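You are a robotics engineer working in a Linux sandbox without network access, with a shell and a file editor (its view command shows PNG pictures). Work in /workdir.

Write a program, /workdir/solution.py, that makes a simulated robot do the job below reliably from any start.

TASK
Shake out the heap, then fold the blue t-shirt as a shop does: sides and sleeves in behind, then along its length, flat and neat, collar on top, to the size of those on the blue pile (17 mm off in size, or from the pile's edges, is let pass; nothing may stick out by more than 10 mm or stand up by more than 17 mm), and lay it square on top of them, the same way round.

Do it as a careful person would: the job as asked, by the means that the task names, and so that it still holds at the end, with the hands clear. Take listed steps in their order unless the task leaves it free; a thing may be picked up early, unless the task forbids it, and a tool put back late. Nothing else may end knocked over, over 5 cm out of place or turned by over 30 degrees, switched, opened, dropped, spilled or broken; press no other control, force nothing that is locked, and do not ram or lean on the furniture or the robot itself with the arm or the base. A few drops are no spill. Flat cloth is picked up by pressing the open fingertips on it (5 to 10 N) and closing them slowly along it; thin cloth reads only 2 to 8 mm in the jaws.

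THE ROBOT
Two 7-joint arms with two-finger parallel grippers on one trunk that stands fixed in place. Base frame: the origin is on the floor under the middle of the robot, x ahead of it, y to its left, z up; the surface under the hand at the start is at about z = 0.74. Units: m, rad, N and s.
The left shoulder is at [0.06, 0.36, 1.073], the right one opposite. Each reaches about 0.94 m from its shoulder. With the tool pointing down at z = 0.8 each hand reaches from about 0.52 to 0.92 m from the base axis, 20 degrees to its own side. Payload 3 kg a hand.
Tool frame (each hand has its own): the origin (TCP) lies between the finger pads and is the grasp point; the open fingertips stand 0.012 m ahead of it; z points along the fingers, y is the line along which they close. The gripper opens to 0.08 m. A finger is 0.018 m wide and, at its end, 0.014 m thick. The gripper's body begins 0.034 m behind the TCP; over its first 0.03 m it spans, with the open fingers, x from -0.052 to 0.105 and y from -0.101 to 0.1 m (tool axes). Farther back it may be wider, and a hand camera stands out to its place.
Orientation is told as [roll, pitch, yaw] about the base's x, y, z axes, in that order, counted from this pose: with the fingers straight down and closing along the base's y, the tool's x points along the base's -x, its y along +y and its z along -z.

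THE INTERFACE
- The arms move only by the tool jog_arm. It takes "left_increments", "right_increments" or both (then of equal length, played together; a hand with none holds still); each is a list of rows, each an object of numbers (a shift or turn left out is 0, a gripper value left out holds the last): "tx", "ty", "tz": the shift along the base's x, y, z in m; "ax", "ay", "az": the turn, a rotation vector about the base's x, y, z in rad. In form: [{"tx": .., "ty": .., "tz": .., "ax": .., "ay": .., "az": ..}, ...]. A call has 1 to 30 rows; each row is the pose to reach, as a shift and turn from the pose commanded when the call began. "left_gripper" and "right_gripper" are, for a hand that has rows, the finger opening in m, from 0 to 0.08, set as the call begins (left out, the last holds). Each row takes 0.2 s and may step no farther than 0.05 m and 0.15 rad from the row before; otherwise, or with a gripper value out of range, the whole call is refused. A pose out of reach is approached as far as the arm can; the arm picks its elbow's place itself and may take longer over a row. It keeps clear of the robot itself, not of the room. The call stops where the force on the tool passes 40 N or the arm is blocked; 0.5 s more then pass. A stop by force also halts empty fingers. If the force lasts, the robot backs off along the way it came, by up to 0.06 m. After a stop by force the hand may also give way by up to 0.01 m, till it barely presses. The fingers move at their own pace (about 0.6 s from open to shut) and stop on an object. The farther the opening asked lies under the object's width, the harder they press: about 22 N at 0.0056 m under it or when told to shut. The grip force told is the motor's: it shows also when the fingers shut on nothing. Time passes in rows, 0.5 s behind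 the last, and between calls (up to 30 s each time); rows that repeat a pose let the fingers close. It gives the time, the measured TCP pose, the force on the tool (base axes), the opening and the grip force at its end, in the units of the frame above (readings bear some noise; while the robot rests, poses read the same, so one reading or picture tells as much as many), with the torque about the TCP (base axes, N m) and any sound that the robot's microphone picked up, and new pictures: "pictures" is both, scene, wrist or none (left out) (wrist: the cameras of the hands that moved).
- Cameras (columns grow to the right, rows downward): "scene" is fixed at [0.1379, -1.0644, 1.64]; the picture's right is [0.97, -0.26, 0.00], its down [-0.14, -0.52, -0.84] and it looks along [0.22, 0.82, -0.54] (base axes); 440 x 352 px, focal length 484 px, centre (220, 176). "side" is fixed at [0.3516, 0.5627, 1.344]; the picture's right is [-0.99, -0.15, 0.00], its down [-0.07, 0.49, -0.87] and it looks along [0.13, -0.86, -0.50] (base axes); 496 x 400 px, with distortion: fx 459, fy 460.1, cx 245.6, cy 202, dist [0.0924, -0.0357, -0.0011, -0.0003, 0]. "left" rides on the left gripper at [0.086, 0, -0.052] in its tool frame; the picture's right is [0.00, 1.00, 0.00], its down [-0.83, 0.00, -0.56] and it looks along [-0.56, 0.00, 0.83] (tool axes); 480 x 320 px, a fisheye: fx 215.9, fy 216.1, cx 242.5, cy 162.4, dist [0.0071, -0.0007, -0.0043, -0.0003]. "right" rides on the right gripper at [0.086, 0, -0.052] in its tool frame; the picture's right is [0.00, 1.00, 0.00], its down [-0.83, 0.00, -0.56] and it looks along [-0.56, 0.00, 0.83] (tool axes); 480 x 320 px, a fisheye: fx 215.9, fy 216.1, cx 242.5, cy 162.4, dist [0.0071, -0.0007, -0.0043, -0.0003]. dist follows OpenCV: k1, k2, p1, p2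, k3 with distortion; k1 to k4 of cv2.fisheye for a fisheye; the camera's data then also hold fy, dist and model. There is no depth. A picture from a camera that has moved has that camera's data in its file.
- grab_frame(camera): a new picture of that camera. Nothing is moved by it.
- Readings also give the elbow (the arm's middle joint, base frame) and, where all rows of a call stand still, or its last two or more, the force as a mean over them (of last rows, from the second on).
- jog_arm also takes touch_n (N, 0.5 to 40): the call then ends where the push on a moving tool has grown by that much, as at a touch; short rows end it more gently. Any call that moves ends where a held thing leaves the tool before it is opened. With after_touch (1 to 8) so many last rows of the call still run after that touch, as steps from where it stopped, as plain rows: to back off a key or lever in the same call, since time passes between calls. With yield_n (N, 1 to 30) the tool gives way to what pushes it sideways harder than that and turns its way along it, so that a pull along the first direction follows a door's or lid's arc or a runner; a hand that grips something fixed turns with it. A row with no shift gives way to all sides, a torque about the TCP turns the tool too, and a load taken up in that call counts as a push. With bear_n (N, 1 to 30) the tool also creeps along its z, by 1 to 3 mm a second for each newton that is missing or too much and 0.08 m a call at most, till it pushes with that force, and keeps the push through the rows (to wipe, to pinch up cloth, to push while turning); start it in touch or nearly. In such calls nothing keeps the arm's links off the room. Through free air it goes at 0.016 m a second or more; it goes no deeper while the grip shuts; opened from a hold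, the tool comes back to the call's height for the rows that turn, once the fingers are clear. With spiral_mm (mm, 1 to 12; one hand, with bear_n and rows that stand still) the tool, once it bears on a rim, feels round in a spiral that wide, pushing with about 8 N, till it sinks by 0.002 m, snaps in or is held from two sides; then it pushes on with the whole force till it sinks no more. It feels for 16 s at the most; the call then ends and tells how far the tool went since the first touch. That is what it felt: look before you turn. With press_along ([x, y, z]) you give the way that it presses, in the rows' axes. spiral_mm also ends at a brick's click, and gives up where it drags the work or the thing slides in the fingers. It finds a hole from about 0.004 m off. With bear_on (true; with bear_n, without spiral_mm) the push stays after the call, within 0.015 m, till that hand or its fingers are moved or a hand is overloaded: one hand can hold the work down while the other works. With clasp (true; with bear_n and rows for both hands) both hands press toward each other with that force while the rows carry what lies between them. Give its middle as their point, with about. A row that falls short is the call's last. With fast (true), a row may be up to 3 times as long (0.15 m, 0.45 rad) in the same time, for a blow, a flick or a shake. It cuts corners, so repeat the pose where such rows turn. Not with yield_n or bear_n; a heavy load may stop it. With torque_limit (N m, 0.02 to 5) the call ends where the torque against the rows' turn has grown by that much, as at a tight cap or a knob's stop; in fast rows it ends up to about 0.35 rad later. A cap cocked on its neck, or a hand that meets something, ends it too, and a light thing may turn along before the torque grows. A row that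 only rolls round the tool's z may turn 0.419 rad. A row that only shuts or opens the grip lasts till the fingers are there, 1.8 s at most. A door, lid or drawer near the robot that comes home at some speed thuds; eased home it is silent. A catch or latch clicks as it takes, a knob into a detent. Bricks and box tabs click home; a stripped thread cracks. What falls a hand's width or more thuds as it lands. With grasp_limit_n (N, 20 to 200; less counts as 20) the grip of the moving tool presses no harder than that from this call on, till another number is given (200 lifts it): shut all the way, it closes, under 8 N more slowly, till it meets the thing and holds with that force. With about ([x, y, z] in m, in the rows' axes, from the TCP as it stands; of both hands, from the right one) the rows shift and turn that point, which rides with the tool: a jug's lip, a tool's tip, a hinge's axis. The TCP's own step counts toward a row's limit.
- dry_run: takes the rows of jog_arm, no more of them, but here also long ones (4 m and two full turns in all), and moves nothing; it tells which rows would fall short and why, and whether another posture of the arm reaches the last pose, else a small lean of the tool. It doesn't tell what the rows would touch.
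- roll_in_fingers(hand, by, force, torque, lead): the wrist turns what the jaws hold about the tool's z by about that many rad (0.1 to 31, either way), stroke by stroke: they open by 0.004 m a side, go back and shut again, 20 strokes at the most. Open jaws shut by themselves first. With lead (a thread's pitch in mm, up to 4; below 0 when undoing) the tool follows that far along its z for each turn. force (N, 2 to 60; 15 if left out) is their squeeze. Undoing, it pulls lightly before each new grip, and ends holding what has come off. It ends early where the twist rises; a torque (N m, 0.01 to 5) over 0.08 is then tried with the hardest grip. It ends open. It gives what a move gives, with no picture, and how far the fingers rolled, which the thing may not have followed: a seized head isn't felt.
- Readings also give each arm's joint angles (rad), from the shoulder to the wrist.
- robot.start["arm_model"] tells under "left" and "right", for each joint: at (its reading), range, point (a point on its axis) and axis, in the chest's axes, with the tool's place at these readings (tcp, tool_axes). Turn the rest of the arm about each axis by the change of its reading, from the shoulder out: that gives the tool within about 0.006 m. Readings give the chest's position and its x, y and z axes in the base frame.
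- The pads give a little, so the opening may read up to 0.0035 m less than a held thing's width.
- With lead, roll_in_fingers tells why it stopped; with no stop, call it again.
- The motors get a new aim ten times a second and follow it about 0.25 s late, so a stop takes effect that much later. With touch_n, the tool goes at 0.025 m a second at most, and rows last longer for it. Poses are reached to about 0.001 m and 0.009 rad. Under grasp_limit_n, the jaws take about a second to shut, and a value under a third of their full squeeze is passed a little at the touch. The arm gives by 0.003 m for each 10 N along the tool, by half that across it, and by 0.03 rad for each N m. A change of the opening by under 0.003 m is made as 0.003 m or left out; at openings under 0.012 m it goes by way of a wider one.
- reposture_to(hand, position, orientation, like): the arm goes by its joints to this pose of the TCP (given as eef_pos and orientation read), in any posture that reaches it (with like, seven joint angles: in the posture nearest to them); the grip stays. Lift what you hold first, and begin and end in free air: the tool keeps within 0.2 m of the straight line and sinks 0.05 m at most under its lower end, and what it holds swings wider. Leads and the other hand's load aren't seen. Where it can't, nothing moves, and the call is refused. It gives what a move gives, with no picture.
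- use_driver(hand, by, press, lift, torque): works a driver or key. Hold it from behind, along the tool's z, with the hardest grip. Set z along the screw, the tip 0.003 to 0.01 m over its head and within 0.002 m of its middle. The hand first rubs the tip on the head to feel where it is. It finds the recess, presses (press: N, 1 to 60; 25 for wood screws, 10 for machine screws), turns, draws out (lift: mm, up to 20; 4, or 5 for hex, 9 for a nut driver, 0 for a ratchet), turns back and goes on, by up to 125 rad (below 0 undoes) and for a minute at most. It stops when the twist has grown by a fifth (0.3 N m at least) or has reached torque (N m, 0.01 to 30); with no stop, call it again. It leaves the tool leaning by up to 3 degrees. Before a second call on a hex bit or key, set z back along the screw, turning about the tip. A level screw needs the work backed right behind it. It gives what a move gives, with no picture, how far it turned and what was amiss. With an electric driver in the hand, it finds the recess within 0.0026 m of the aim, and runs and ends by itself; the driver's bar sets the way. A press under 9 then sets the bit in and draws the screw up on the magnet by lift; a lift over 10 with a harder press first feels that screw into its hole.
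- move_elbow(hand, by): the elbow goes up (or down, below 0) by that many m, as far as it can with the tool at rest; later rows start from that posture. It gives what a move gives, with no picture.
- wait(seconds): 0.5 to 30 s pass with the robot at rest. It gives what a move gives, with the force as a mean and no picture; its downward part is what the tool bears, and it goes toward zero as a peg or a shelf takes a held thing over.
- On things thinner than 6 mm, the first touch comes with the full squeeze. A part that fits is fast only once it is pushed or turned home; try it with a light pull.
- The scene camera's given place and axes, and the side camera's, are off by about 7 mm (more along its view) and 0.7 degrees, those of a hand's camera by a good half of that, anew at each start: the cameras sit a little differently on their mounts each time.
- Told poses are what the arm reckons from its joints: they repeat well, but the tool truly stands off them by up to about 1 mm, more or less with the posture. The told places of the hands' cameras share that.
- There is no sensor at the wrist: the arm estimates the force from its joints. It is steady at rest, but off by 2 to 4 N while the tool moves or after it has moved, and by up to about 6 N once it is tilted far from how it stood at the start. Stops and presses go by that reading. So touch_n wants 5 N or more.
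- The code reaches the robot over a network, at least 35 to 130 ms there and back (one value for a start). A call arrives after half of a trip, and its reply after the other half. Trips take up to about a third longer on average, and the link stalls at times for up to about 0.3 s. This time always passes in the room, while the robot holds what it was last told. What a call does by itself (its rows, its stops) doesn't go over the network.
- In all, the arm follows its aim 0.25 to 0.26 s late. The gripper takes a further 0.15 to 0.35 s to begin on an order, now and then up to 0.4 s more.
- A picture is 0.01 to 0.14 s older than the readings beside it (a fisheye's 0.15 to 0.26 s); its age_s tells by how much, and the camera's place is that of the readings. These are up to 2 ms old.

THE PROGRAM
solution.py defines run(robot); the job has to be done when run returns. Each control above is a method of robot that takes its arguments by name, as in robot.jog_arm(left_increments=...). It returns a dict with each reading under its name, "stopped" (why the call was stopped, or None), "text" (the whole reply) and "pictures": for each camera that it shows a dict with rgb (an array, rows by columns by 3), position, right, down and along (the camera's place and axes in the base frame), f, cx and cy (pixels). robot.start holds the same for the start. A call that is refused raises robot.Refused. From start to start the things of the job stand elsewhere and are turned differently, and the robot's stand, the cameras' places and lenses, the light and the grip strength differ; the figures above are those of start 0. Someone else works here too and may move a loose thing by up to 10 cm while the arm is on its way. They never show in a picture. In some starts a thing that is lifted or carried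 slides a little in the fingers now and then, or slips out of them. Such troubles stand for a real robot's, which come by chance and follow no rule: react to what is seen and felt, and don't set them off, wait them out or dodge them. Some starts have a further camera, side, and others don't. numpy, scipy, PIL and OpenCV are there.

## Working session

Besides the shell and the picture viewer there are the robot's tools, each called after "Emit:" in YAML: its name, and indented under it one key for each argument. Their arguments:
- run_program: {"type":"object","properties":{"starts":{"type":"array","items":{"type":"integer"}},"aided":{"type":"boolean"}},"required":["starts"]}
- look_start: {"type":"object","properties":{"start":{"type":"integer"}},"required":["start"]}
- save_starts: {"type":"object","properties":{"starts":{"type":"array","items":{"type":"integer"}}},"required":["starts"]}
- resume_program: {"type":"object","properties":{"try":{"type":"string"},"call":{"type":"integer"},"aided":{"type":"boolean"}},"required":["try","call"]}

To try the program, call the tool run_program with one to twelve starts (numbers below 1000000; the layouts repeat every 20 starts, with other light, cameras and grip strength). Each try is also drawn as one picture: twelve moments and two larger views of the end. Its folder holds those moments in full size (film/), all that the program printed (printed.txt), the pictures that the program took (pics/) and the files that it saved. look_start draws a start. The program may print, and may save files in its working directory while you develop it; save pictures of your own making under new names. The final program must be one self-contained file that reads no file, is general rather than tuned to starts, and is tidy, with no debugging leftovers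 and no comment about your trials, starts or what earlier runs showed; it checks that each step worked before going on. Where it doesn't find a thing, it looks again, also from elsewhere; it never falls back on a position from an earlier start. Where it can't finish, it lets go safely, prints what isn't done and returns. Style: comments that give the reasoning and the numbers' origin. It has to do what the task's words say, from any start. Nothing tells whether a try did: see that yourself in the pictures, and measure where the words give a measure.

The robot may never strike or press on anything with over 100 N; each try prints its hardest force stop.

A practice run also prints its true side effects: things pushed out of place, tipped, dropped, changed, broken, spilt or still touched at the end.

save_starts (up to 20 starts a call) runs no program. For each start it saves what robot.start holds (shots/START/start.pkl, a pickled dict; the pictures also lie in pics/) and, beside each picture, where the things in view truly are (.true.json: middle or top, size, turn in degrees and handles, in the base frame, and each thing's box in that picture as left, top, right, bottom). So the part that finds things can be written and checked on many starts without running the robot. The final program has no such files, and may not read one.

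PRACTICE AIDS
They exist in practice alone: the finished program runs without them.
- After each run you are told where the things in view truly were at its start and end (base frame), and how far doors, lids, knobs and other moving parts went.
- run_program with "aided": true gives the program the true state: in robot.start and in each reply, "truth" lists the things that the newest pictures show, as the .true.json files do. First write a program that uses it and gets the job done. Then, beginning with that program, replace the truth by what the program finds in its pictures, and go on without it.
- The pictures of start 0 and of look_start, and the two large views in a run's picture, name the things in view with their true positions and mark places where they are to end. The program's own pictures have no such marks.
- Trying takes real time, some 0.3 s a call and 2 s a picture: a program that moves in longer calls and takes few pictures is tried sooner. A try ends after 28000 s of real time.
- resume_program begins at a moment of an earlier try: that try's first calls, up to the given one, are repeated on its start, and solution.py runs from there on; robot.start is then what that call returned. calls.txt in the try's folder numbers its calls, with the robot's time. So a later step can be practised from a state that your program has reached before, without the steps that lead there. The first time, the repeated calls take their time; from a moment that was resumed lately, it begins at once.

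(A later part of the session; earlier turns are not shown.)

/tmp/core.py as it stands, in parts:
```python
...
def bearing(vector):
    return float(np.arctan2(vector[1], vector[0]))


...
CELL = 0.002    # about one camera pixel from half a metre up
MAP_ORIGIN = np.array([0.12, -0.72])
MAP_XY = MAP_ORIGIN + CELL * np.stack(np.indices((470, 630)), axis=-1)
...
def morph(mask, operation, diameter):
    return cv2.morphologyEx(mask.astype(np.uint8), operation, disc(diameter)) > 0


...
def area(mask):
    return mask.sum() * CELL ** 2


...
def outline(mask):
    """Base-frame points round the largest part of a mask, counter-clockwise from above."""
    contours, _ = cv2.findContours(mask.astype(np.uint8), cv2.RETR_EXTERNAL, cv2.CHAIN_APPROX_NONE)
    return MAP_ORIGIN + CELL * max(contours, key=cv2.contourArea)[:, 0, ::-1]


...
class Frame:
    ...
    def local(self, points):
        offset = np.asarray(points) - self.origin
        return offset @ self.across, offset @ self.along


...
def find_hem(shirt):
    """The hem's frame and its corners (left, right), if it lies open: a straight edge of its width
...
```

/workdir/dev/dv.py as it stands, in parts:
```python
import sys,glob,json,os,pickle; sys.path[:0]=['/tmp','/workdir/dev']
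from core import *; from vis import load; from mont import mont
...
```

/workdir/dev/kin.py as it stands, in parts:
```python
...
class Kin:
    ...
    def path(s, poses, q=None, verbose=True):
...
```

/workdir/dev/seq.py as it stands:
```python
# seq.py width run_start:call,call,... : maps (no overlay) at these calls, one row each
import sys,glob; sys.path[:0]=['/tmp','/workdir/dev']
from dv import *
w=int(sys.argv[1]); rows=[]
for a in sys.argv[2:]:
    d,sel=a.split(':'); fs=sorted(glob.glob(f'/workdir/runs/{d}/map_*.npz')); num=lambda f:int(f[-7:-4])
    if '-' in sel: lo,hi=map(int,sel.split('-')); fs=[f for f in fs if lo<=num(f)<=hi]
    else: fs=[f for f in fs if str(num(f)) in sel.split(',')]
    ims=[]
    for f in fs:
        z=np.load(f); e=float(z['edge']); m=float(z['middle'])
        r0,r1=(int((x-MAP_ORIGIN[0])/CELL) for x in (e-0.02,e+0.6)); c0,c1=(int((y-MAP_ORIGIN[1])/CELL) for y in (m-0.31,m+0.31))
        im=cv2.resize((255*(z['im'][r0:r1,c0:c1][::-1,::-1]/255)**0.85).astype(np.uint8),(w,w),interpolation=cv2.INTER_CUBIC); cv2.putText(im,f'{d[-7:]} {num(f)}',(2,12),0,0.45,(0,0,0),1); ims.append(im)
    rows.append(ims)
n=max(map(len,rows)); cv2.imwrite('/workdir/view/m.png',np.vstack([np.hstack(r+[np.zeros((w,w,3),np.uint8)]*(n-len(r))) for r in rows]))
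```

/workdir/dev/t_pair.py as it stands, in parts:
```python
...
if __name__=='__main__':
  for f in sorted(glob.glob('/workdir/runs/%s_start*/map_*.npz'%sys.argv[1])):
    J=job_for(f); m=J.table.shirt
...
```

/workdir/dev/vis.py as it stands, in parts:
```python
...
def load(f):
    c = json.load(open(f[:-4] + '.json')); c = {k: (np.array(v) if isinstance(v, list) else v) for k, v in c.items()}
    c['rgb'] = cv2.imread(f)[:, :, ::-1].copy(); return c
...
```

View /workdir/view/m.png

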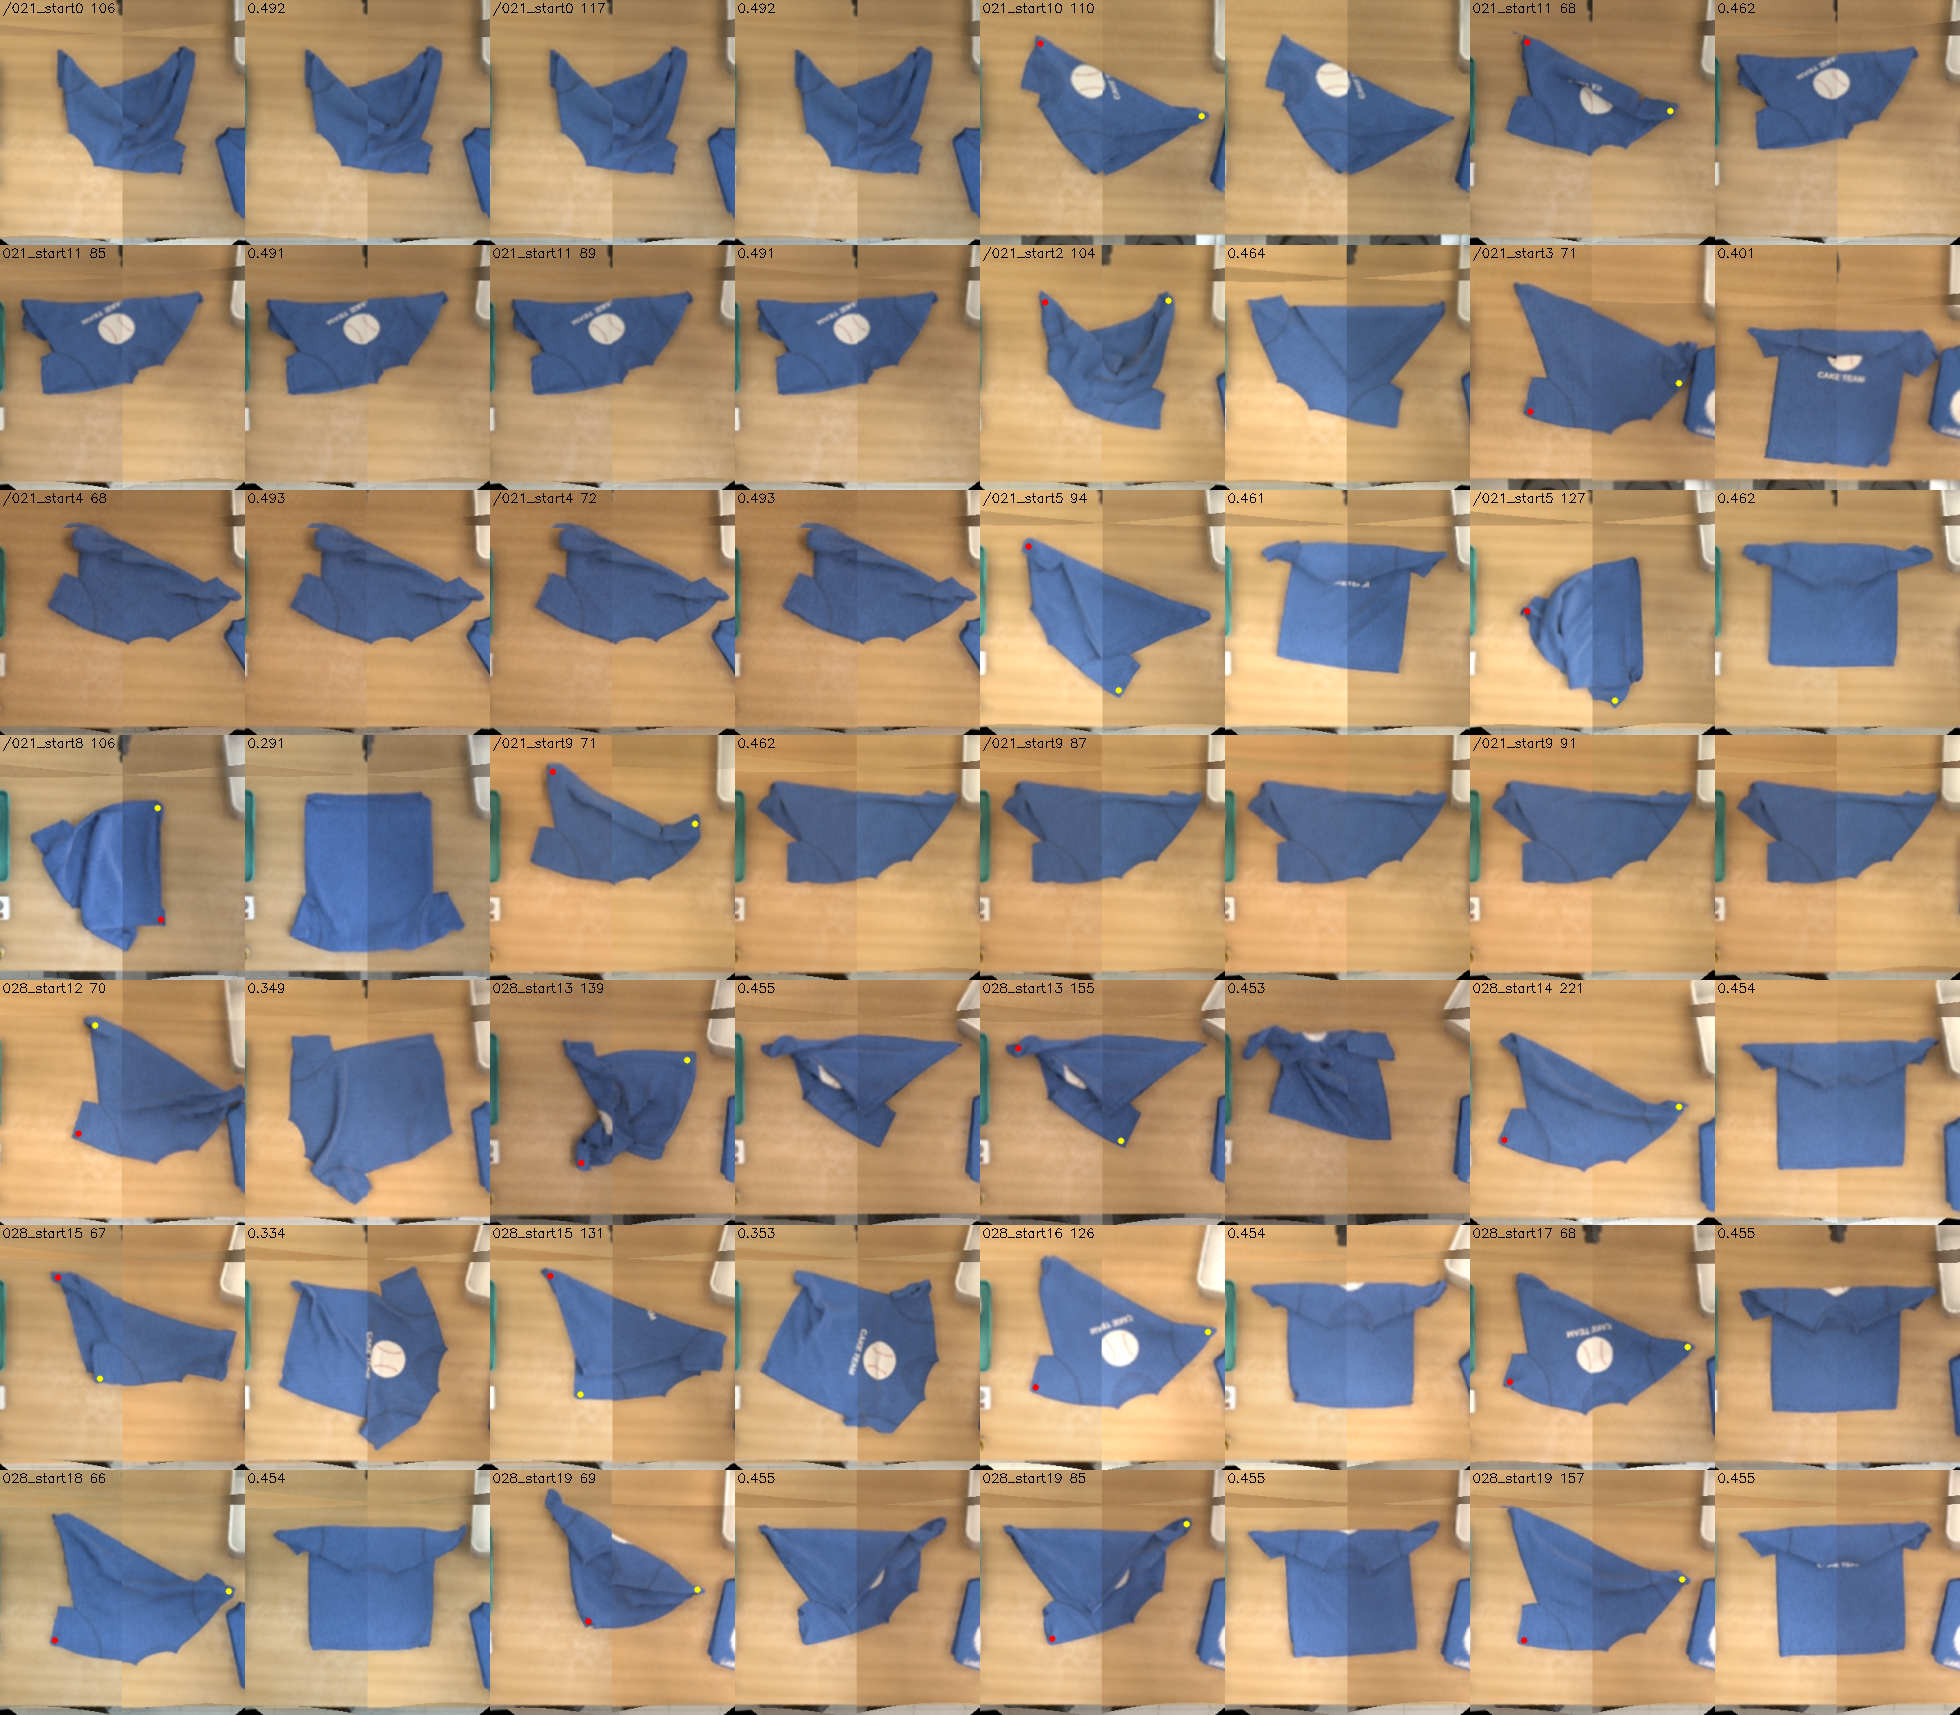

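```bash
cd /workdir; cat > dev/t_face.py <<'E'
import sys,glob,re; sys.path[:0]=['/tmp','/workdir/dev']
from dv import *
w=196; tiles=[]
for pat in sys.argv[1:]:
  for f in sorted(glob.glob('/workdir/runs/%s_start*/map_*.npz'%pat)):
    z=np.load(f)
    if 'white' not in z: continue
    m=z['shirt']
    if area(m)<0.05: continue
    hem=find_hem(m)
    if hem is None: continue
    fr=hem[0]; u,v=fr.local(outline(m)); top=v[np.abs(u)<0.06].max() if (np.abs(u)<0.06).any() else 0
    if top>0.385 and area(m)>0.11: continue
    wh=z['white']&morph(m,cv2.MORPH_ERODE,0.008); wu,wv=fr.local(MAP_XY[wh])
    txt=f.split('runs/')[1].replace('_start','s').replace('/map_','@')[:-4]
    print(txt,'area %.3f'%area(m),'dir',round(np.degrees(bearing(fr.along))),'top %.3f'%top,'white low',int(((wv<0.28)&(wv>0.15)&(abs(wu)<0.08)).sum()),'high',int(((wv>=0.28)&(abs(wu)<0.08)).sum()),'other',int(((wv<0.15)|(abs(wu)>0.08)).sum()))
    e=float(z['edge']); mid=float(z['middle']); im=z['im'].copy()
    r0,r1=(int((x-MAP_ORIGIN[0])/CELL) for x in (e-0.02,e+0.6)); c0,c1=(int((y-MAP_ORIGIN[1])/CELL) for y in (mid-0.31,mid+0.31))
    im=cv2.resize(im[r0:r1,c0:c1][::-1,::-1],(w,w),interpolation=cv2.INTER_AREA); cv2.putText(im,txt,(2,12),0,0.42,(0,0,0),1); tiles.append(im)
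while len(tiles)%10: tiles.append(np.zeros_like(tiles[0]))
cv2.imwrite('/workdir/view/m.png',np.vstack([np.hstack(tiles[i:i+10]) for i in range(0,len(tiles),10)]))
E
python3 dev/t_face.py 020 021 028
```

```text
020s0@088 area 0.104 dir 9 top 0.317 white low 0 high 0 other 0
020s0@174 area 0.104 dir -14 top 0.298 white low 0 high 0 other 0
020s10@090 area 0.109 dir 87 top 0.404 white low 461 high 7 other 0
020s2@083 area 0.107 dir 5 top 0.307 white low 0 high 178 other 0
020s5@068 area 0.070 dir 8 top 0.256 white low 0 high 0 other 0
020s7@083 area 0.113 dir 114 top 0.376 white low 1580 high 6 other 143
021s0@071 area 0.109 dir -21 top 0.315 white low 0 high 0 other 0
021s0@088 area 0.077 dir 91 top 0.270 white low 525 high 0 other 0
021s1@071 area 0.078 dir -40 top 0.234 white low 1552 high 0 other 89
021s1@105 area 0.079 dir -172 top 0.327 white low 0 high 0 other 0
021s2@069 area 0.112 dir -23 top 0.322 white low 0 high 0 other 0
021s2@086 area 0.074 dir 88 top 0.282 white low 191 high 0 other 0
021s3@087 area 0.119 dir -5 top 0.336 white low 770 high 0 other 0
021s3@134 area 0.106 dir 178 top 0.418 white low 0 high 0 other 0
021s5@110 area 0.104 dir -8 top 0.312 white low 12 high 0 other 0
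021s5@143 area 0.106 dir -1 top 0.305 white low 0 high 0 other 0
021s6@068 area 0.103 dir -23 top 0.291 white low 163 high 84 other 0
021s6@103 area 0.087 dir 93 top 0.315 white low 2 high 0 other 0
021s6@138 area 0.087 dir 89 top 0.321 white low 102 high 0 other 0
021s8@068 area 0.106 dir -22 top 0.299 white low 9 high 197 other 0
028s13@067 area 0.065 dir 22 top 0.245 white low 160 high 0 other 0
028s13@123 area 0.079 dir -53 top 0.234 white low 0 high 0 other 0
028s13@171 area 0.075 dir 93 top 0.301 white low 0 high 0 other 325
028s13@175 area 0.074 dir 93 top 0.302 white low 0 high 0 other 344
028s13@179 area 0.074 dir 93 top 0.301 white low 0 high 0 other 337
028s14@066 area 0.106 dir -28 top 0.299 white low 0 high 0 other 0
028s14@083 area 0.095 dir 89 top 0.321 white low 1814 high 0 other 179
028s14@237 area 0.111 dir 2 top 0.315 white low 0 high 0 other 0
028s15@150 area 0.125 dir 175 top 0.377 white low 1392 high 0 other 293
028s15@167 area 0.106 dir 173 top 0.389 white low 1187 high 387 other 264
028s15@185 area 0.119 dir 92 top 0.376 white low 1202 high 826 other 0
028s15@202 area 0.116 dir 83 top 0.378 white low 1634 high 277 other 0
028s15@214 area 0.116 dir 84 top 0.377 white low 1626 high 251 other 0
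028s16@067 area 0.104 dir -24 top 0.300 white low 0 high 47 other 0
028s16@141 area 0.106 dir -2 top 0.304 white low 0 high 168 other 0
028s16@194 area 0.103 dir 86 top 0.362 white low 1216 high 496 other 307
028s17@084 area 0.109 dir 0 top 0.306 white low 0 high 183 other 0
028s18@082 area 0.107 dir 2 top 0.311 white low 0 high 0 other 0
028s18@098 area 0.103 dir 85 top 0.333 white low 0 high 0 other 0
028s18@242 area 0.114 dir -89 top 0.337 white low 0 high 0 other 0
028s19@100 area 0.108 dir 5 top 0.314 white low 0 high 77 other 0
028s19@173 area 0.114 dir 4 top 0.324 white low 5 high 0 other 0
```

```bash
cd /workdir; for d in runs/028_start15 runs/027_start* runs/026_start* runs/025_start*; do echo == $d; awk '/>>> fold_sides/{p=1} p' $d/log.txt | grep -E 'FLANK|OVER|STRIP|PACKET|FOLD|>>> |ONPILE|EMBLEM' | cut -c1-170; done 2>/dev/null | head -120
```

```text
== runs/028_start15
>>> fold_sides at call 238 t=455.1
>>> fold_side at call 238 t=455.1
    OVER line 96 yaw off 30
    FLANK 1 [77, 86, 95, 102, 119, 128, 137, 146, 207, 230, 247, 232, 187, 144]
    FLANK -1 [157, 159, 158, 157, 158, 157, 158, 159, 205, 220, 235, 239, 184, 137]
    OVER line 102 yaw off 0
    FLANK 1 [73, 78, 81, 84, 89, 89, 89, 89, 90, 91, 92, 93, 94, 95]
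    FLANK -1 [157, 158, 158, 157, 158, 157, 158, 159, 206, 221, 236, 240, 185, 138]
>>> fold_side at call 260 t=498.3
    OVER line 95 yaw off 0
    FLANK 1 [70, 77, 80, 84, 87, 90, 89, 89, 90, 91, 92, 90, 91, 92]
    FLANK -1 [82, 85, 94, 106, 117, 126, 133, 141, 204, 227, 233, 208, 169, 125]
    OVER line 101 yaw off -15
    FLANK 1 [69, 75, 80, 85, 88, 89, 90, 91, 90, 91, 92, 90, 89, 90]
    FLANK -1 [82, 87, 90, 91, 94, 94, 95, 95, 95, 97, 99, 102, 101, 96]
>>> draw_in at call 282 t=540.2 -1 [350, 102, 11]
    FLANK 1 [71, 76, 80, 84, 89, 89, 90, 90, 91, 91, 90, 90, 90, 89]
    FLANK -1 [81, 85, 90, 92, 93, 95, 95, 96, 94, 95, 95, 100, 98, 89]
>>> draw_in at call 291 t=551.5 -1 [350, 100, 9]
    FLANK 1 [71, 77, 81, 85, 87, 89, 89, 89, 89, 89, 89, 91, 89, 87]
    FLANK -1 [81, 85, 91, 93, 95, 95, 95, 95, 95, 95, 93, 99, 97, 87]
>>> draw_in at call 300 t=561.3 -1 [350, 99, 8]
    FLANK 1 [70, 76, 82, 84, 88, 88, 90, 90, 90, 90, 91, 91, 91, 89]
    FLANK -1 [82, 86, 92, 94, 96, 96, 96, 96, 96, 94, 92, 97, 93, 83]
    STRIP [754, 41] width 186 [158, 168, 174, 178, 180, 184, 184, 186, 186, 186, 186, 186, 182, 184, 182, 186, 188, 184]
>>> fold_length at call 309 t=571.2
    PACKET [-100, 100, -4, 199]
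    FOLD [558, 35] 3.5 width 193 at v [5, 196]
>>> stack at call 320 t=592.3
>>> measure_pile at call 320 t=592.3
    EMBLEM 0 [1, -32] [2, -32]
>>> inspect_stack at call 332 t=617.5
    EMBLEM 0.02 [10, -25] [2, -32]
    ONPILE [-102, 106, -113, 116]
== runs/027_start6
>>> fold_sides at call 10 t=292.6
>>> open_sleeve at call 10 t=292.6
    FLANK 1 [147, 157, 157, 158, 158, 158, 159, 159, 211, 232, 246, 230, 185, 121]
    FLANK -1 [159, 157, 155, 156, 158, 160, 159, 161, 217, 238, 246, 222, 183, 125]
>>> fold_side at call 17 t=302.9
    OVER line 91
    FLANK 1 [62, 73, 79, 83, 93, 104, 114, 170, 202, 229, 221, 197, 161, 117]
    FLANK -1 [160, 156, 155, 155, 157, 160, 160, 162, 212, 235, 245, 231, 193, 135]
    OVER line 100
    FLANK 1 [61, 74, 78, 84, 88, 92, 96, 98, 99, 97, 97, 97, 101, 101]
    FLANK -1 [157, 155, 154, 156, 158, 160, 160, 162, 211, 235, 245, 231, 193, 141]
>>> fold_side at call 39 t=342.2
    OVER line 91
    FLANK 1 [70, 79, 85, 91, 94, 98, 102, 103, 103, 101, 100, 100, 104, 103]
    FLANK -1 [78, 85, 91, 97, 106, 114, 122, 129, 201, 227, 222, 202, 170, 125]
    OVER line 92
    FLANK 1 [69, 80, 88, 93, 97, 100, 103, 105, 106, 103, 101, 100, 99, 101]
    FLANK -1 [65, 66, 66, 69, 72, 72, 73, 74, 72, 71, 72, 75, 77, 80]
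    STRIP [759, 61] width 176 [144, 150, 154, 160, 166, 169, 171, 174, 177, 179, 180, 179, 177, 175, 173, 175, 175, 177]
>>> fold_length at call 64 t=384.2
>>> stack at call 74 t=404.9
    FOLD [565, 50] 6.2 width 174 at v [4, 194]
>>> measure_pile at call 81 t=410.0
== runs/026_start6
>>> fold_sides at call 10 t=292.5
>>> open_sleeve at call 10 t=292.5
    FLANK 1 [148, 158, 159, 157, 160, 158, 159, 159, 210, 234, 247, 229, 187, 122]
    FLANK -1 [160, 158, 155, 157, 158, 160, 160, 163, 216, 240, 246, 223, 185, 124]
>>> fold_side at call 17 t=303.1
    FLANK 1 [71, 79, 85, 90, 96, 102, 113, 165, 199, 230, 224, 200, 166, 121]
    FLANK -1 [157, 155, 153, 156, 158, 160, 160, 163, 213, 234, 246, 230, 192, 131]
    FLANK 1 [76, 84, 87, 91, 93, 93, 95, 97, 97, 95, 95, 92, 94, 94]
    FLANK -1 [156, 154, 153, 155, 157, 161, 161, 163, 215, 237, 247, 230, 192, 134]
>>> fold_side at call 39 t=338.8
    FLANK 1 [65, 76, 82, 87, 92, 94, 97, 99, 100, 98, 97, 96, 98, 97]
    FLANK -1 [95, 97, 100, 105, 111, 116, 127, 139, 206, 230, 225, 203, 172, 125]
    FLANK 1 [64, 74, 83, 87, 92, 95, 97, 100, 100, 99, 97, 96, 99, 97]
    FLANK -1 [86, 84, 81, 81, 80, 80, 79, 75, 72, 71, 73, 72, 72, 71]
    STRIP [762, 56] width 171 [154, 158, 162, 166, 169, 171, 173, 174, 173, 173, 173, 173, 171, 171, 171, 171, 170, 169]
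>>> fold_length at call 62 t=384.7
>>> stack at call 72 t=409.7
    FOLD [562, 45] 3.3 width 185 at v [4, 200]
>>> measure_pile at call 79 t=415.1
== runs/025_start6
>>> fold_sides at call 10 t=292.7
>>> open_sleeve at call 10 t=292.7
    FLANK 1 [146, 158, 159, 159, 160, 158, 159, 159, 214, 234, 247, 229, 187, 122]
    FLANK -1 [161, 160, 156, 157, 159, 160, 160, 161, 214, 234, 240, 223, 185, 126]
>>> fold_side at call 17 t=302.8
    FLANK 1 [70, 78, 85, 89, 97, 101, 113, 169, 198, 228, 224, 198, 164, 120]
    FLANK -1 [158, 157, 155, 155, 157, 159, 159, 162, 212, 232, 240, 226, 188, 132]
    FLANK 1 [69, 77, 82, 84, 86, 85, 87, 88, 88, 88, 87, 87, 89, 90]
    FLANK -1 [157, 156, 154, 154, 157, 159, 161, 164, 214, 234, 241, 227, 187, 136]
>>> fold_side at call 42 t=339.6
    FLANK 1 [67, 74, 82, 85, 87, 90, 91, 93, 92, 94, 93, 91, 92, 93]
    FLANK -1 [75, 80, 85, 89, 94, 108, 119, 176, 204, 221, 217, 192, 162, 119]
    FLANK 1 [70, 77, 84, 87, 90, 91, 92, 93, 93, 94, 91, 90, 91, 92]
    FLANK -1 [71, 73, 72, 71, 74, 75, 76, 73, 70, 71, 70, 71, 70, 71]
```

View /workdir/view/m.png

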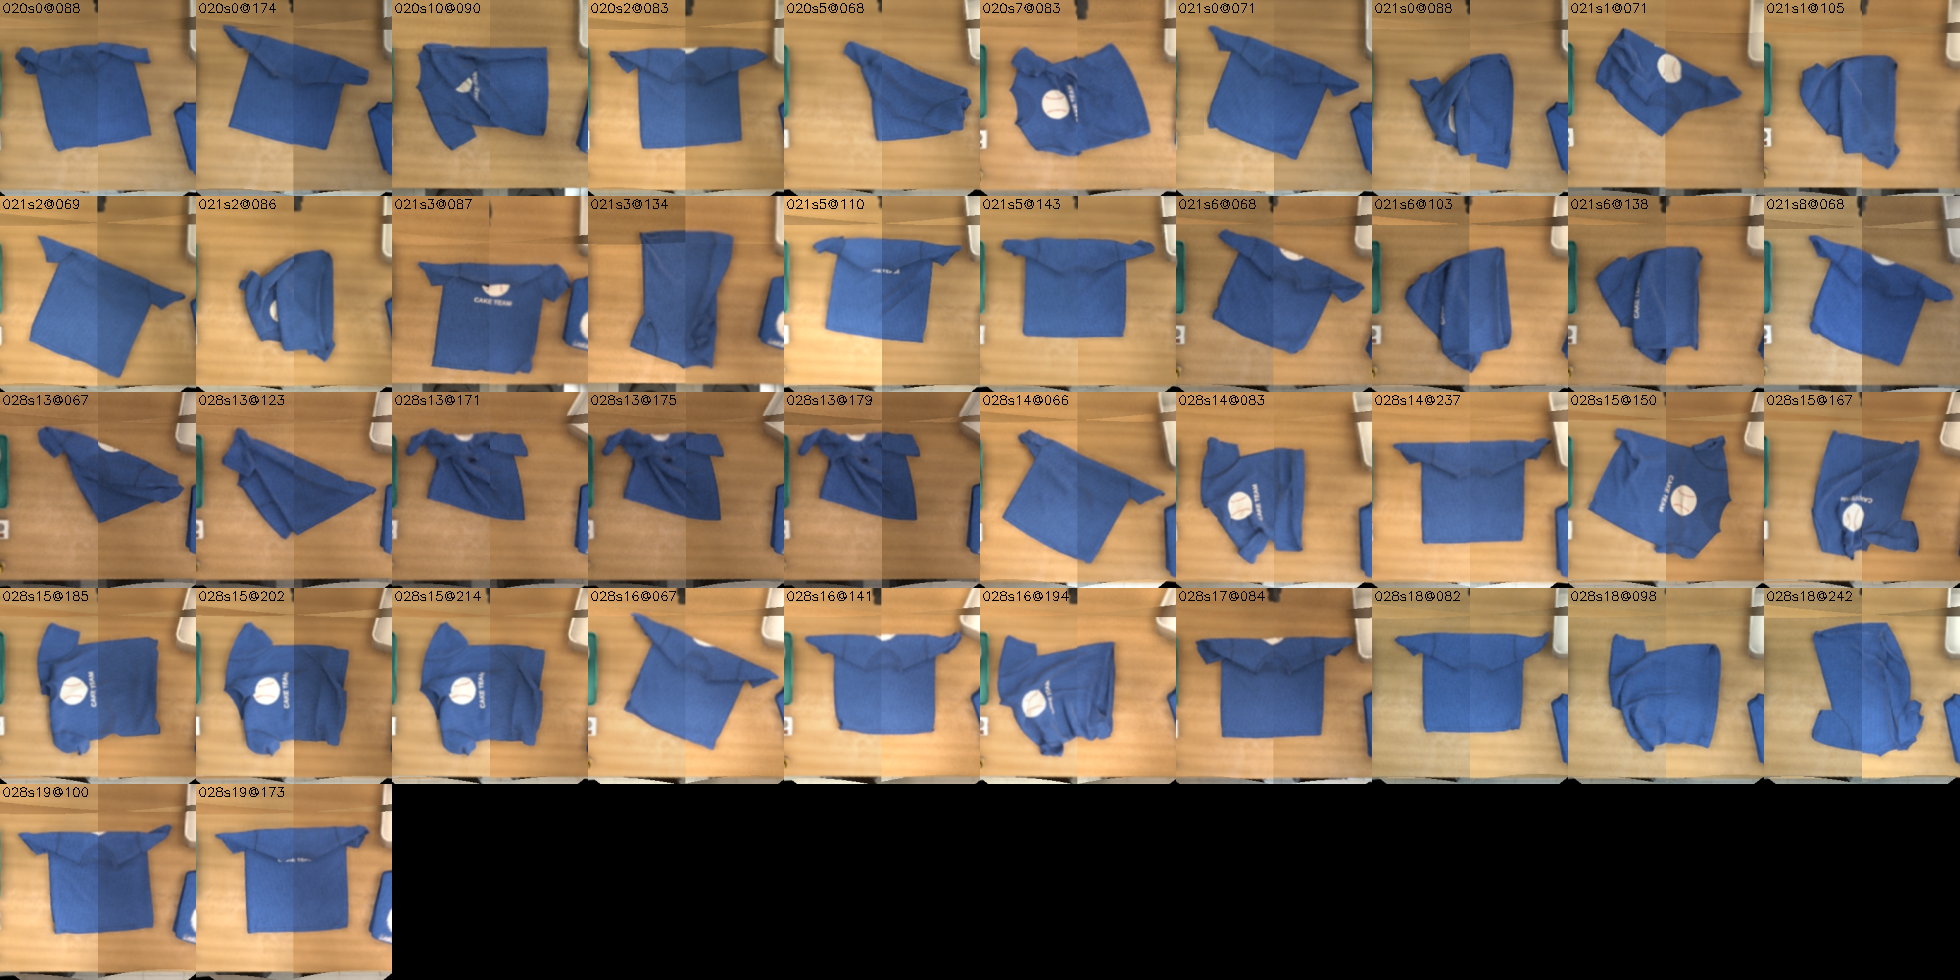

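```bash
cd /workdir; awk '/>>> fold_side /{p=1} p' runs/027_start6/log.txt | grep -vE '^      Q|TRUTH|snap|go<|rise<' | cut -c1-200 | head -50; echo; awk '/>>> fold_side /{p=1} p' runs/028_start15/log.txt | grep -vE '^      Q|TRUTH|snap|go<|rise<' | cut -c1-200 | head -46; python3 dev/seq.py 390 027_start6:17-64 028_start15:238-282
```

```text
>>> fold_side at call 17 t=302.9
[19] pinch<fold_over<fold_side  t=306.5 real=57 R[0.708, -0.087, 0.758, 0.513, -0.207, -0.114] w=0.0301 F=[1.0, 0.8, 0.1] 
[20] pinch<fold_over<fold_side  t=307.9 real=66 R[0.708, -0.087, 0.758, 0.513, -0.203, -0.111] w=0.0301 F=[1.0, 1.1, 7.2] 
[21] pinch<fold_over<fold_side  t=313.4 real=99 R[0.708, -0.087, 0.758, 0.515, -0.199, -0.109] w=0.004 F=[0.3, 2.1, 7.1] 
[22] arc<fold_over<fold_side  t=317.2 real=117 R[0.699, 0.019, 0.764, 0.508, -0.007, -0.008] w=0.0031 F=[0.7, 0.2, 1.2] 
[23] release<fold_over<fold_side  t=318.4 real=125 R[0.699, 0.019, 0.763, 0.508, -0.009, -0.009] w=0.0301 F=[0.2, 1.4, -0.3] 
[24] release<fold_over<fold_side  t=320.1 real=136 R[0.699, 0.034, 0.833, 0.51, -0.009, -0.009] w=0.0301 F=[0.2, -0.4, -1.6] 
    OVER line 91
=== look at call 28 area=0.1270
    FRAME 28 [753, 54] -0.5 {1: 91}
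    FLANK 1 [62, 73, 79, 83, 93, 104, 114, 170, 202, 229, 221, 197, 161, 117]
    FLANK -1 [160, 156, 155, 155, 157, 160, 160, 162, 212, 235, 245, 231, 193, 135]
[30] pinch<fold_over<fold_side  t=326.4 real=148 R[0.446, -0.123, 0.759, -0.005, -0.004, -0.004] w=0.0301 F=[0.0, 0.4, -0.2] 
[31] pinch<fold_over<fold_side  t=327.7 real=153 R[0.447, -0.123, 0.755, -0.005, 0.0, 0.0] w=0.0301 F=[-2.3, 0.9, 9.0] 
[32] pinch<fold_over<fold_side  t=333.3 real=180 R[0.447, -0.123, 0.755, -0.007, 0.0, 0.0] w=0.0025 F=[-0.2, -1.4, 7.2] 
[33] arc<fold_over<fold_side  t=337.1 real=200 R[0.428, 0.037, 0.767, -0.007, -0.003, -0.004] w=0.0025 F=[1.3, 0.2, -0.4] 
[34] release<fold_over<fold_side  t=338.2 real=207 R[0.428, 0.037, 0.767, -0.007, -0.003, -0.004] w=0.0304 F=[1.4, 0.2, -0.5] 
[35] release<fold_over<fold_side  t=339.4 real=214 R[0.429, 0.036, 0.837, -0.007, -0.003, -0.004] w=0.0304 F=[1.3, 0.4, -0.9] 
    OVER line 100
=== look at call 39 area=0.1105
    FRAME 39 [754, 55] -0.3 {1: 91}
    FLANK 1 [61, 74, 78, 84, 88, 92, 96, 98, 99, 97, 97, 97, 101, 101]
    FLANK -1 [157, 155, 154, 156, 158, 160, 160, 162, 211, 235, 245, 231, 193, 141]
>>> fold_side at call 39 t=342.2
[41] pinch<fold_over<fold_side  t=346.0 real=229 L[0.734, 0.199, 0.759, -0.004, 0.006, 0.005] w=0.0301 F=[-2.0, 0.3, 0.4] 
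[42] pinch<fold_over<fold_side  t=347.4 real=235 L[0.734, 0.199, 0.756, -0.005, 0.007, 0.002] w=0.0298 F=[-1.1, 1.0, 6.4] 
[43] pinch<fold_over<fold_side  t=352.9 real=265 L[0.734, 0.199, 0.756, 0.002, 0.007, -0.002] w=0.004 F=[-0.8, 0.2, 6.8] 
[44] arc<fold_over<fold_side  t=356.7 real=285 L[0.723, 0.094, 0.764, -0.007, -0.005, 0.004] w=0.0037 F=[-0.8, 0.1, 4.3] 
[45] release<fold_over<fold_side  t=357.9 real=292 L[0.722, 0.094, 0.764, -0.007, -0.005, 0.004] w=0.0295 F=[0.2, 1.2, 1.0] 
[46] release<fold_over<fold_side  t=359.6 real=302 L[0.722, 0.079, 0.833, -0.007, -0.005, 0.004] w=0.0295 F=[-0.3, -0.6, 0.6] 
    OVER line 91
=== look at call 50 area=0.0969
    FRAME 50 [757, 68] 0.7 {1: 91, -1: 91}
    FLANK 1 [70, 79, 85, 91, 94, 98, 102, 103, 103, 101, 100, 100, 104, 103]
    FLANK -1 [78, 85, 91, 97, 106, 114, 122, 129, 201, 227, 222, 202, 170, 125]
[52] pinch<fold_over<fold_side  t=365.9 real=318 L[0.449, 0.235, 0.758, -0.515, -0.071, 0.04] w=0.0304 F=[-1.0, 0.6, 1.7] 
[53] pinch<fold_over<fold_side  t=367.9 real=332 L[0.45, 0.234, 0.755, -0.513, -0.068, 0.038] w=0.0295 F=[-0.7, 1.3, 4.5] 
[54] pinch<fold_over<fold_side  t=373.5 real=367 L[0.45, 0.234, 0.755, -0.513, -0.064, 0.034] w=0.0031 F=[-0.7, 0.4, 6.9] 
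[55] arc<fold_over<fold_side  t=377.2 real=394 L[0.433, 0.078, 0.767, -0.515, -0.004, 0.001] w=0.0031 F=[-1.1, 0.8, 1.7] 
[56] release<fold_over<fold_side  t=378.4 real=400 L[0.433, 0.078, 0.767, -0.515, -0.004, 0.001] w=0.0301 F=[-1.2, 0.6, 1.5] 
[57] release<fold_over<fold_side  t=379.7 real=405 L[0.432, 0.079, 0.838, -0.516, -0.002, 0.006] w=0.0301 F=[-1.2, 0.1, 0.5] 
    OVER line 92
=== look at call 64 area=0.0705
    FRAME 64 [759, 71] 1.3 {1: 91, -1: 91}
    FLANK 1 [69, 80, 88, 93, 97, 100, 103, 105, 106, 103, 101, 100, 99, 101]
    FLANK -1 [65, 66, 66, 69, 72, 72, 73, 74, 72, 71, 72, 75, 77, 80]
    STRIP [759, 61] width 176 [144, 150, 154, 160, 166, 169, 171, 174, 177, 179, 180, 179, 177, 175, 173, 175, 175, 177]
>>> fold_length at call 64 t=384.2
[66] pinch<pinch_across<fold_length  t=388.2 real=420 L[0.371, 0.122, 0.764, -1.532, 0.001, -0.099] w=0.04 F=[-2.3, 1.2, 0.3] R[0.377, -0.028, 0.764, 1.609, -0.006, 0.101] w=0.04 F=[-1.0, -0.8, 1.1] 
[67] pinch<pinch_across<fold_length  t=389.6 real=427 L[0.371, 0.121, 0.758, -1.532, 0.002, -0.099] w=0.04 F=[-1.2, 0.1, 2.7] R[0.378, -0.027, 0.756, 1.599, 0.003, 0.102] w=0.04 F=[0.0, -2.4, 5.5] 

>>> fold_side at call 238 t=455.1
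[240] pinch<fold_over<fold_side  t=460.1 real=2863 R[0.722, -0.095, 0.759, 0.51, 0.001, 0.0] w=0.0299 F=[-0.3, 0.5, -1.1] 
[241] pinch<fold_over<fold_side  t=461.4 real=2873 R[0.723, -0.095, 0.754, 0.512, 0.002, 0.006] w=0.0301 F=[-1.4, 0.4, 6.8] 
[242] pinch<fold_over<fold_side  t=467.0 real=2922 R[0.724, -0.094, 0.754, 0.513, 0.003, 0.004] w=0.0046 F=[-1.0, 0.9, 7.1] 
[243] arc<fold_over<fold_side  t=470.9 real=2951 R[0.714, -0.018, 0.764, 0.499, -0.006, -0.003] w=0.0046 F=[-1.5, 1.5, 1.1] 
[244] release<fold_over<fold_side  t=472.2 real=2960 R[0.714, -0.018, 0.764, 0.497, -0.006, -0.003] w=0.0294 F=[-1.2, 2.0, 0.7] 
[245] release<fold_over<fold_side  t=474.2 real=2970 R[0.714, -0.003, 0.834, 0.497, -0.006, -0.003] w=0.0294 F=[1.3, 2.1, -1.0] 
    OVER line 96 yaw off 30
=== look at call 249 area=0.1359
    FRAME 249 [750, 32] -2.0 [1]
    FLANK 1 [77, 86, 95, 102, 119, 128, 137, 146, 207, 230, 247, 232, 187, 144]
    FLANK -1 [157, 159, 158, 157, 158, 157, 158, 159, 205, 220, 235, 239, 184, 137]
[251] pinch<fold_over<fold_side  t=480.9 real=2981 R[0.429, -0.189, 0.759, -0.03, 0.0, 0.0] w=0.0299 F=[-0.7, 2.4, 1.2] 
[252] pinch<fold_over<fold_side  t=482.3 real=2989 R[0.429, -0.19, 0.754, -0.03, 0.002, 0.002] w=0.0299 F=[0.5, 1.7, 4.1] 
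[253] pinch<fold_over<fold_side  t=487.9 real=3030 R[0.43, -0.189, 0.754, -0.028, 0.005, -0.0] w=0.003 F=[0.3, 3.8, 7.0] 
[254] arc<fold_over<fold_side  t=491.6 real=3058 R[0.419, 0.072, 0.77, -0.033, -0.002, 0.0] w=0.003 F=[-0.6, 2.8, 2.3] 
[255] release<fold_over<fold_side  t=492.8 real=3065 R[0.419, 0.072, 0.77, -0.042, -0.002, 0.0] w=0.0299 F=[-0.2, 3.0, 1.4] 
[256] release<fold_over<fold_side  t=494.9 real=3072 R[0.42, 0.086, 0.84, -0.042, -0.002, 0.0] w=0.0299 F=[-0.2, 1.1, 1.7] 
    OVER line 102 yaw off 0
=== look at call 260 area=0.1108
    FRAME 260 [752, 33] -1.7 [1]
    FLANK 1 [73, 78, 81, 84, 89, 89, 89, 89, 90, 91, 92, 93, 94, 95]
    FLANK -1 [157, 158, 158, 157, 158, 157, 158, 159, 206, 221, 236, 240, 185, 138]
>>> fold_side at call 260 t=498.3
[262] pinch<fold_over<fold_side  t=503.2 real=3087 L[0.745, 0.173, 0.759, -0.036, 0.0, 0.002] w=0.0299 F=[1.4, 0.9, 1.4] 
[263] pinch<fold_over<fold_side  t=504.6 real=3096 L[0.745, 0.173, 0.755, -0.036, 0.0, 0.002] w=0.0299 F=[0.2, 0.6, 3.8] 
[264] pinch<fold_over<fold_side  t=510.1 real=3136 L[0.746, 0.172, 0.754, -0.035, 0.005, 0.003] w=0.0032 F=[0.4, 0.6, 6.8] 
[265] arc<fold_over<fold_side  t=513.9 real=3167 L[0.731, 0.083, 0.766, -0.028, -0.002, -0.002] w=0.0032 F=[1.3, 0.7, 3.8] 
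[266] release<fold_over<fold_side  t=515.0 real=3181 L[0.731, 0.083, 0.765, -0.028, -0.002, -0.002] w=0.0301 F=[1.3, 0.9, 3.2] 
[267] release<fold_over<fold_side  t=516.8 real=3198 L[0.731, 0.069, 0.834, -0.028, -0.002, -0.002] w=0.0301 F=[1.6, -0.8, 0.6] 
    OVER line 95 yaw off 0
=== look at call 271 area=0.0973
    FRAME 271 [752, 36] -1.4 [1, -1]
    FLANK 1 [70, 77, 80, 84, 87, 90, 89, 89, 90, 91, 92, 90, 91, 92]
    FLANK -1 [82, 85, 94, 106, 117, 126, 133, 141, 204, 227, 233, 208, 169, 125]
[273] pinch<fold_over<fold_side  t=523.7 real=3215 L[0.456, 0.227, 0.759, -0.29, -0.224, 0.067] w=0.0299 F=[0.1, -1.3, 2.8] 
[274] pinch<fold_over<fold_side  t=525.1 real=3231 L[0.456, 0.228, 0.756, -0.29, -0.222, 0.066] w=0.0299 F=[2.2, -1.7, 5.6] 
[275] pinch<fold_over<fold_side  t=530.7 real=3279 L[0.456, 0.228, 0.756, -0.289, -0.224, 0.06] w=0.0023 F=[0.2, -0.1, 7.0] 
[276] arc<fold_over<fold_side  t=534.4 real=3302 L[0.433, 0.062, 0.782, -0.283, 0.001, 0.003] w=0.0023 F=[0.9, -0.1, 2.2] 
[277] release<fold_over<fold_side  t=535.4 real=3309 L[0.433, 0.062, 0.781, -0.283, 0.001, 0.003] w=0.0304 F=[0.8, -0.2, 2.2] 
[278] release<fold_over<fold_side  t=537.2 real=3320 L[0.433, 0.046, 0.852, -0.285, 0.003, 0.002] w=0.0304 F=[1.1, -0.5, 2.3] 
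    OVER line 101 yaw off -15
=== look at call 282 area=0.0771
    FRAME 282 [754, 34] -1.7 [1, -1]
    FLANK 1 [69, 75, 80, 85, 88, 89, 90, 91, 90, 91, 92, 90, 89, 90]
    FLANK -1 [82, 87, 90, 91, 94, 94, 95, 95, 95, 97, 99, 102, 101, 96]
```

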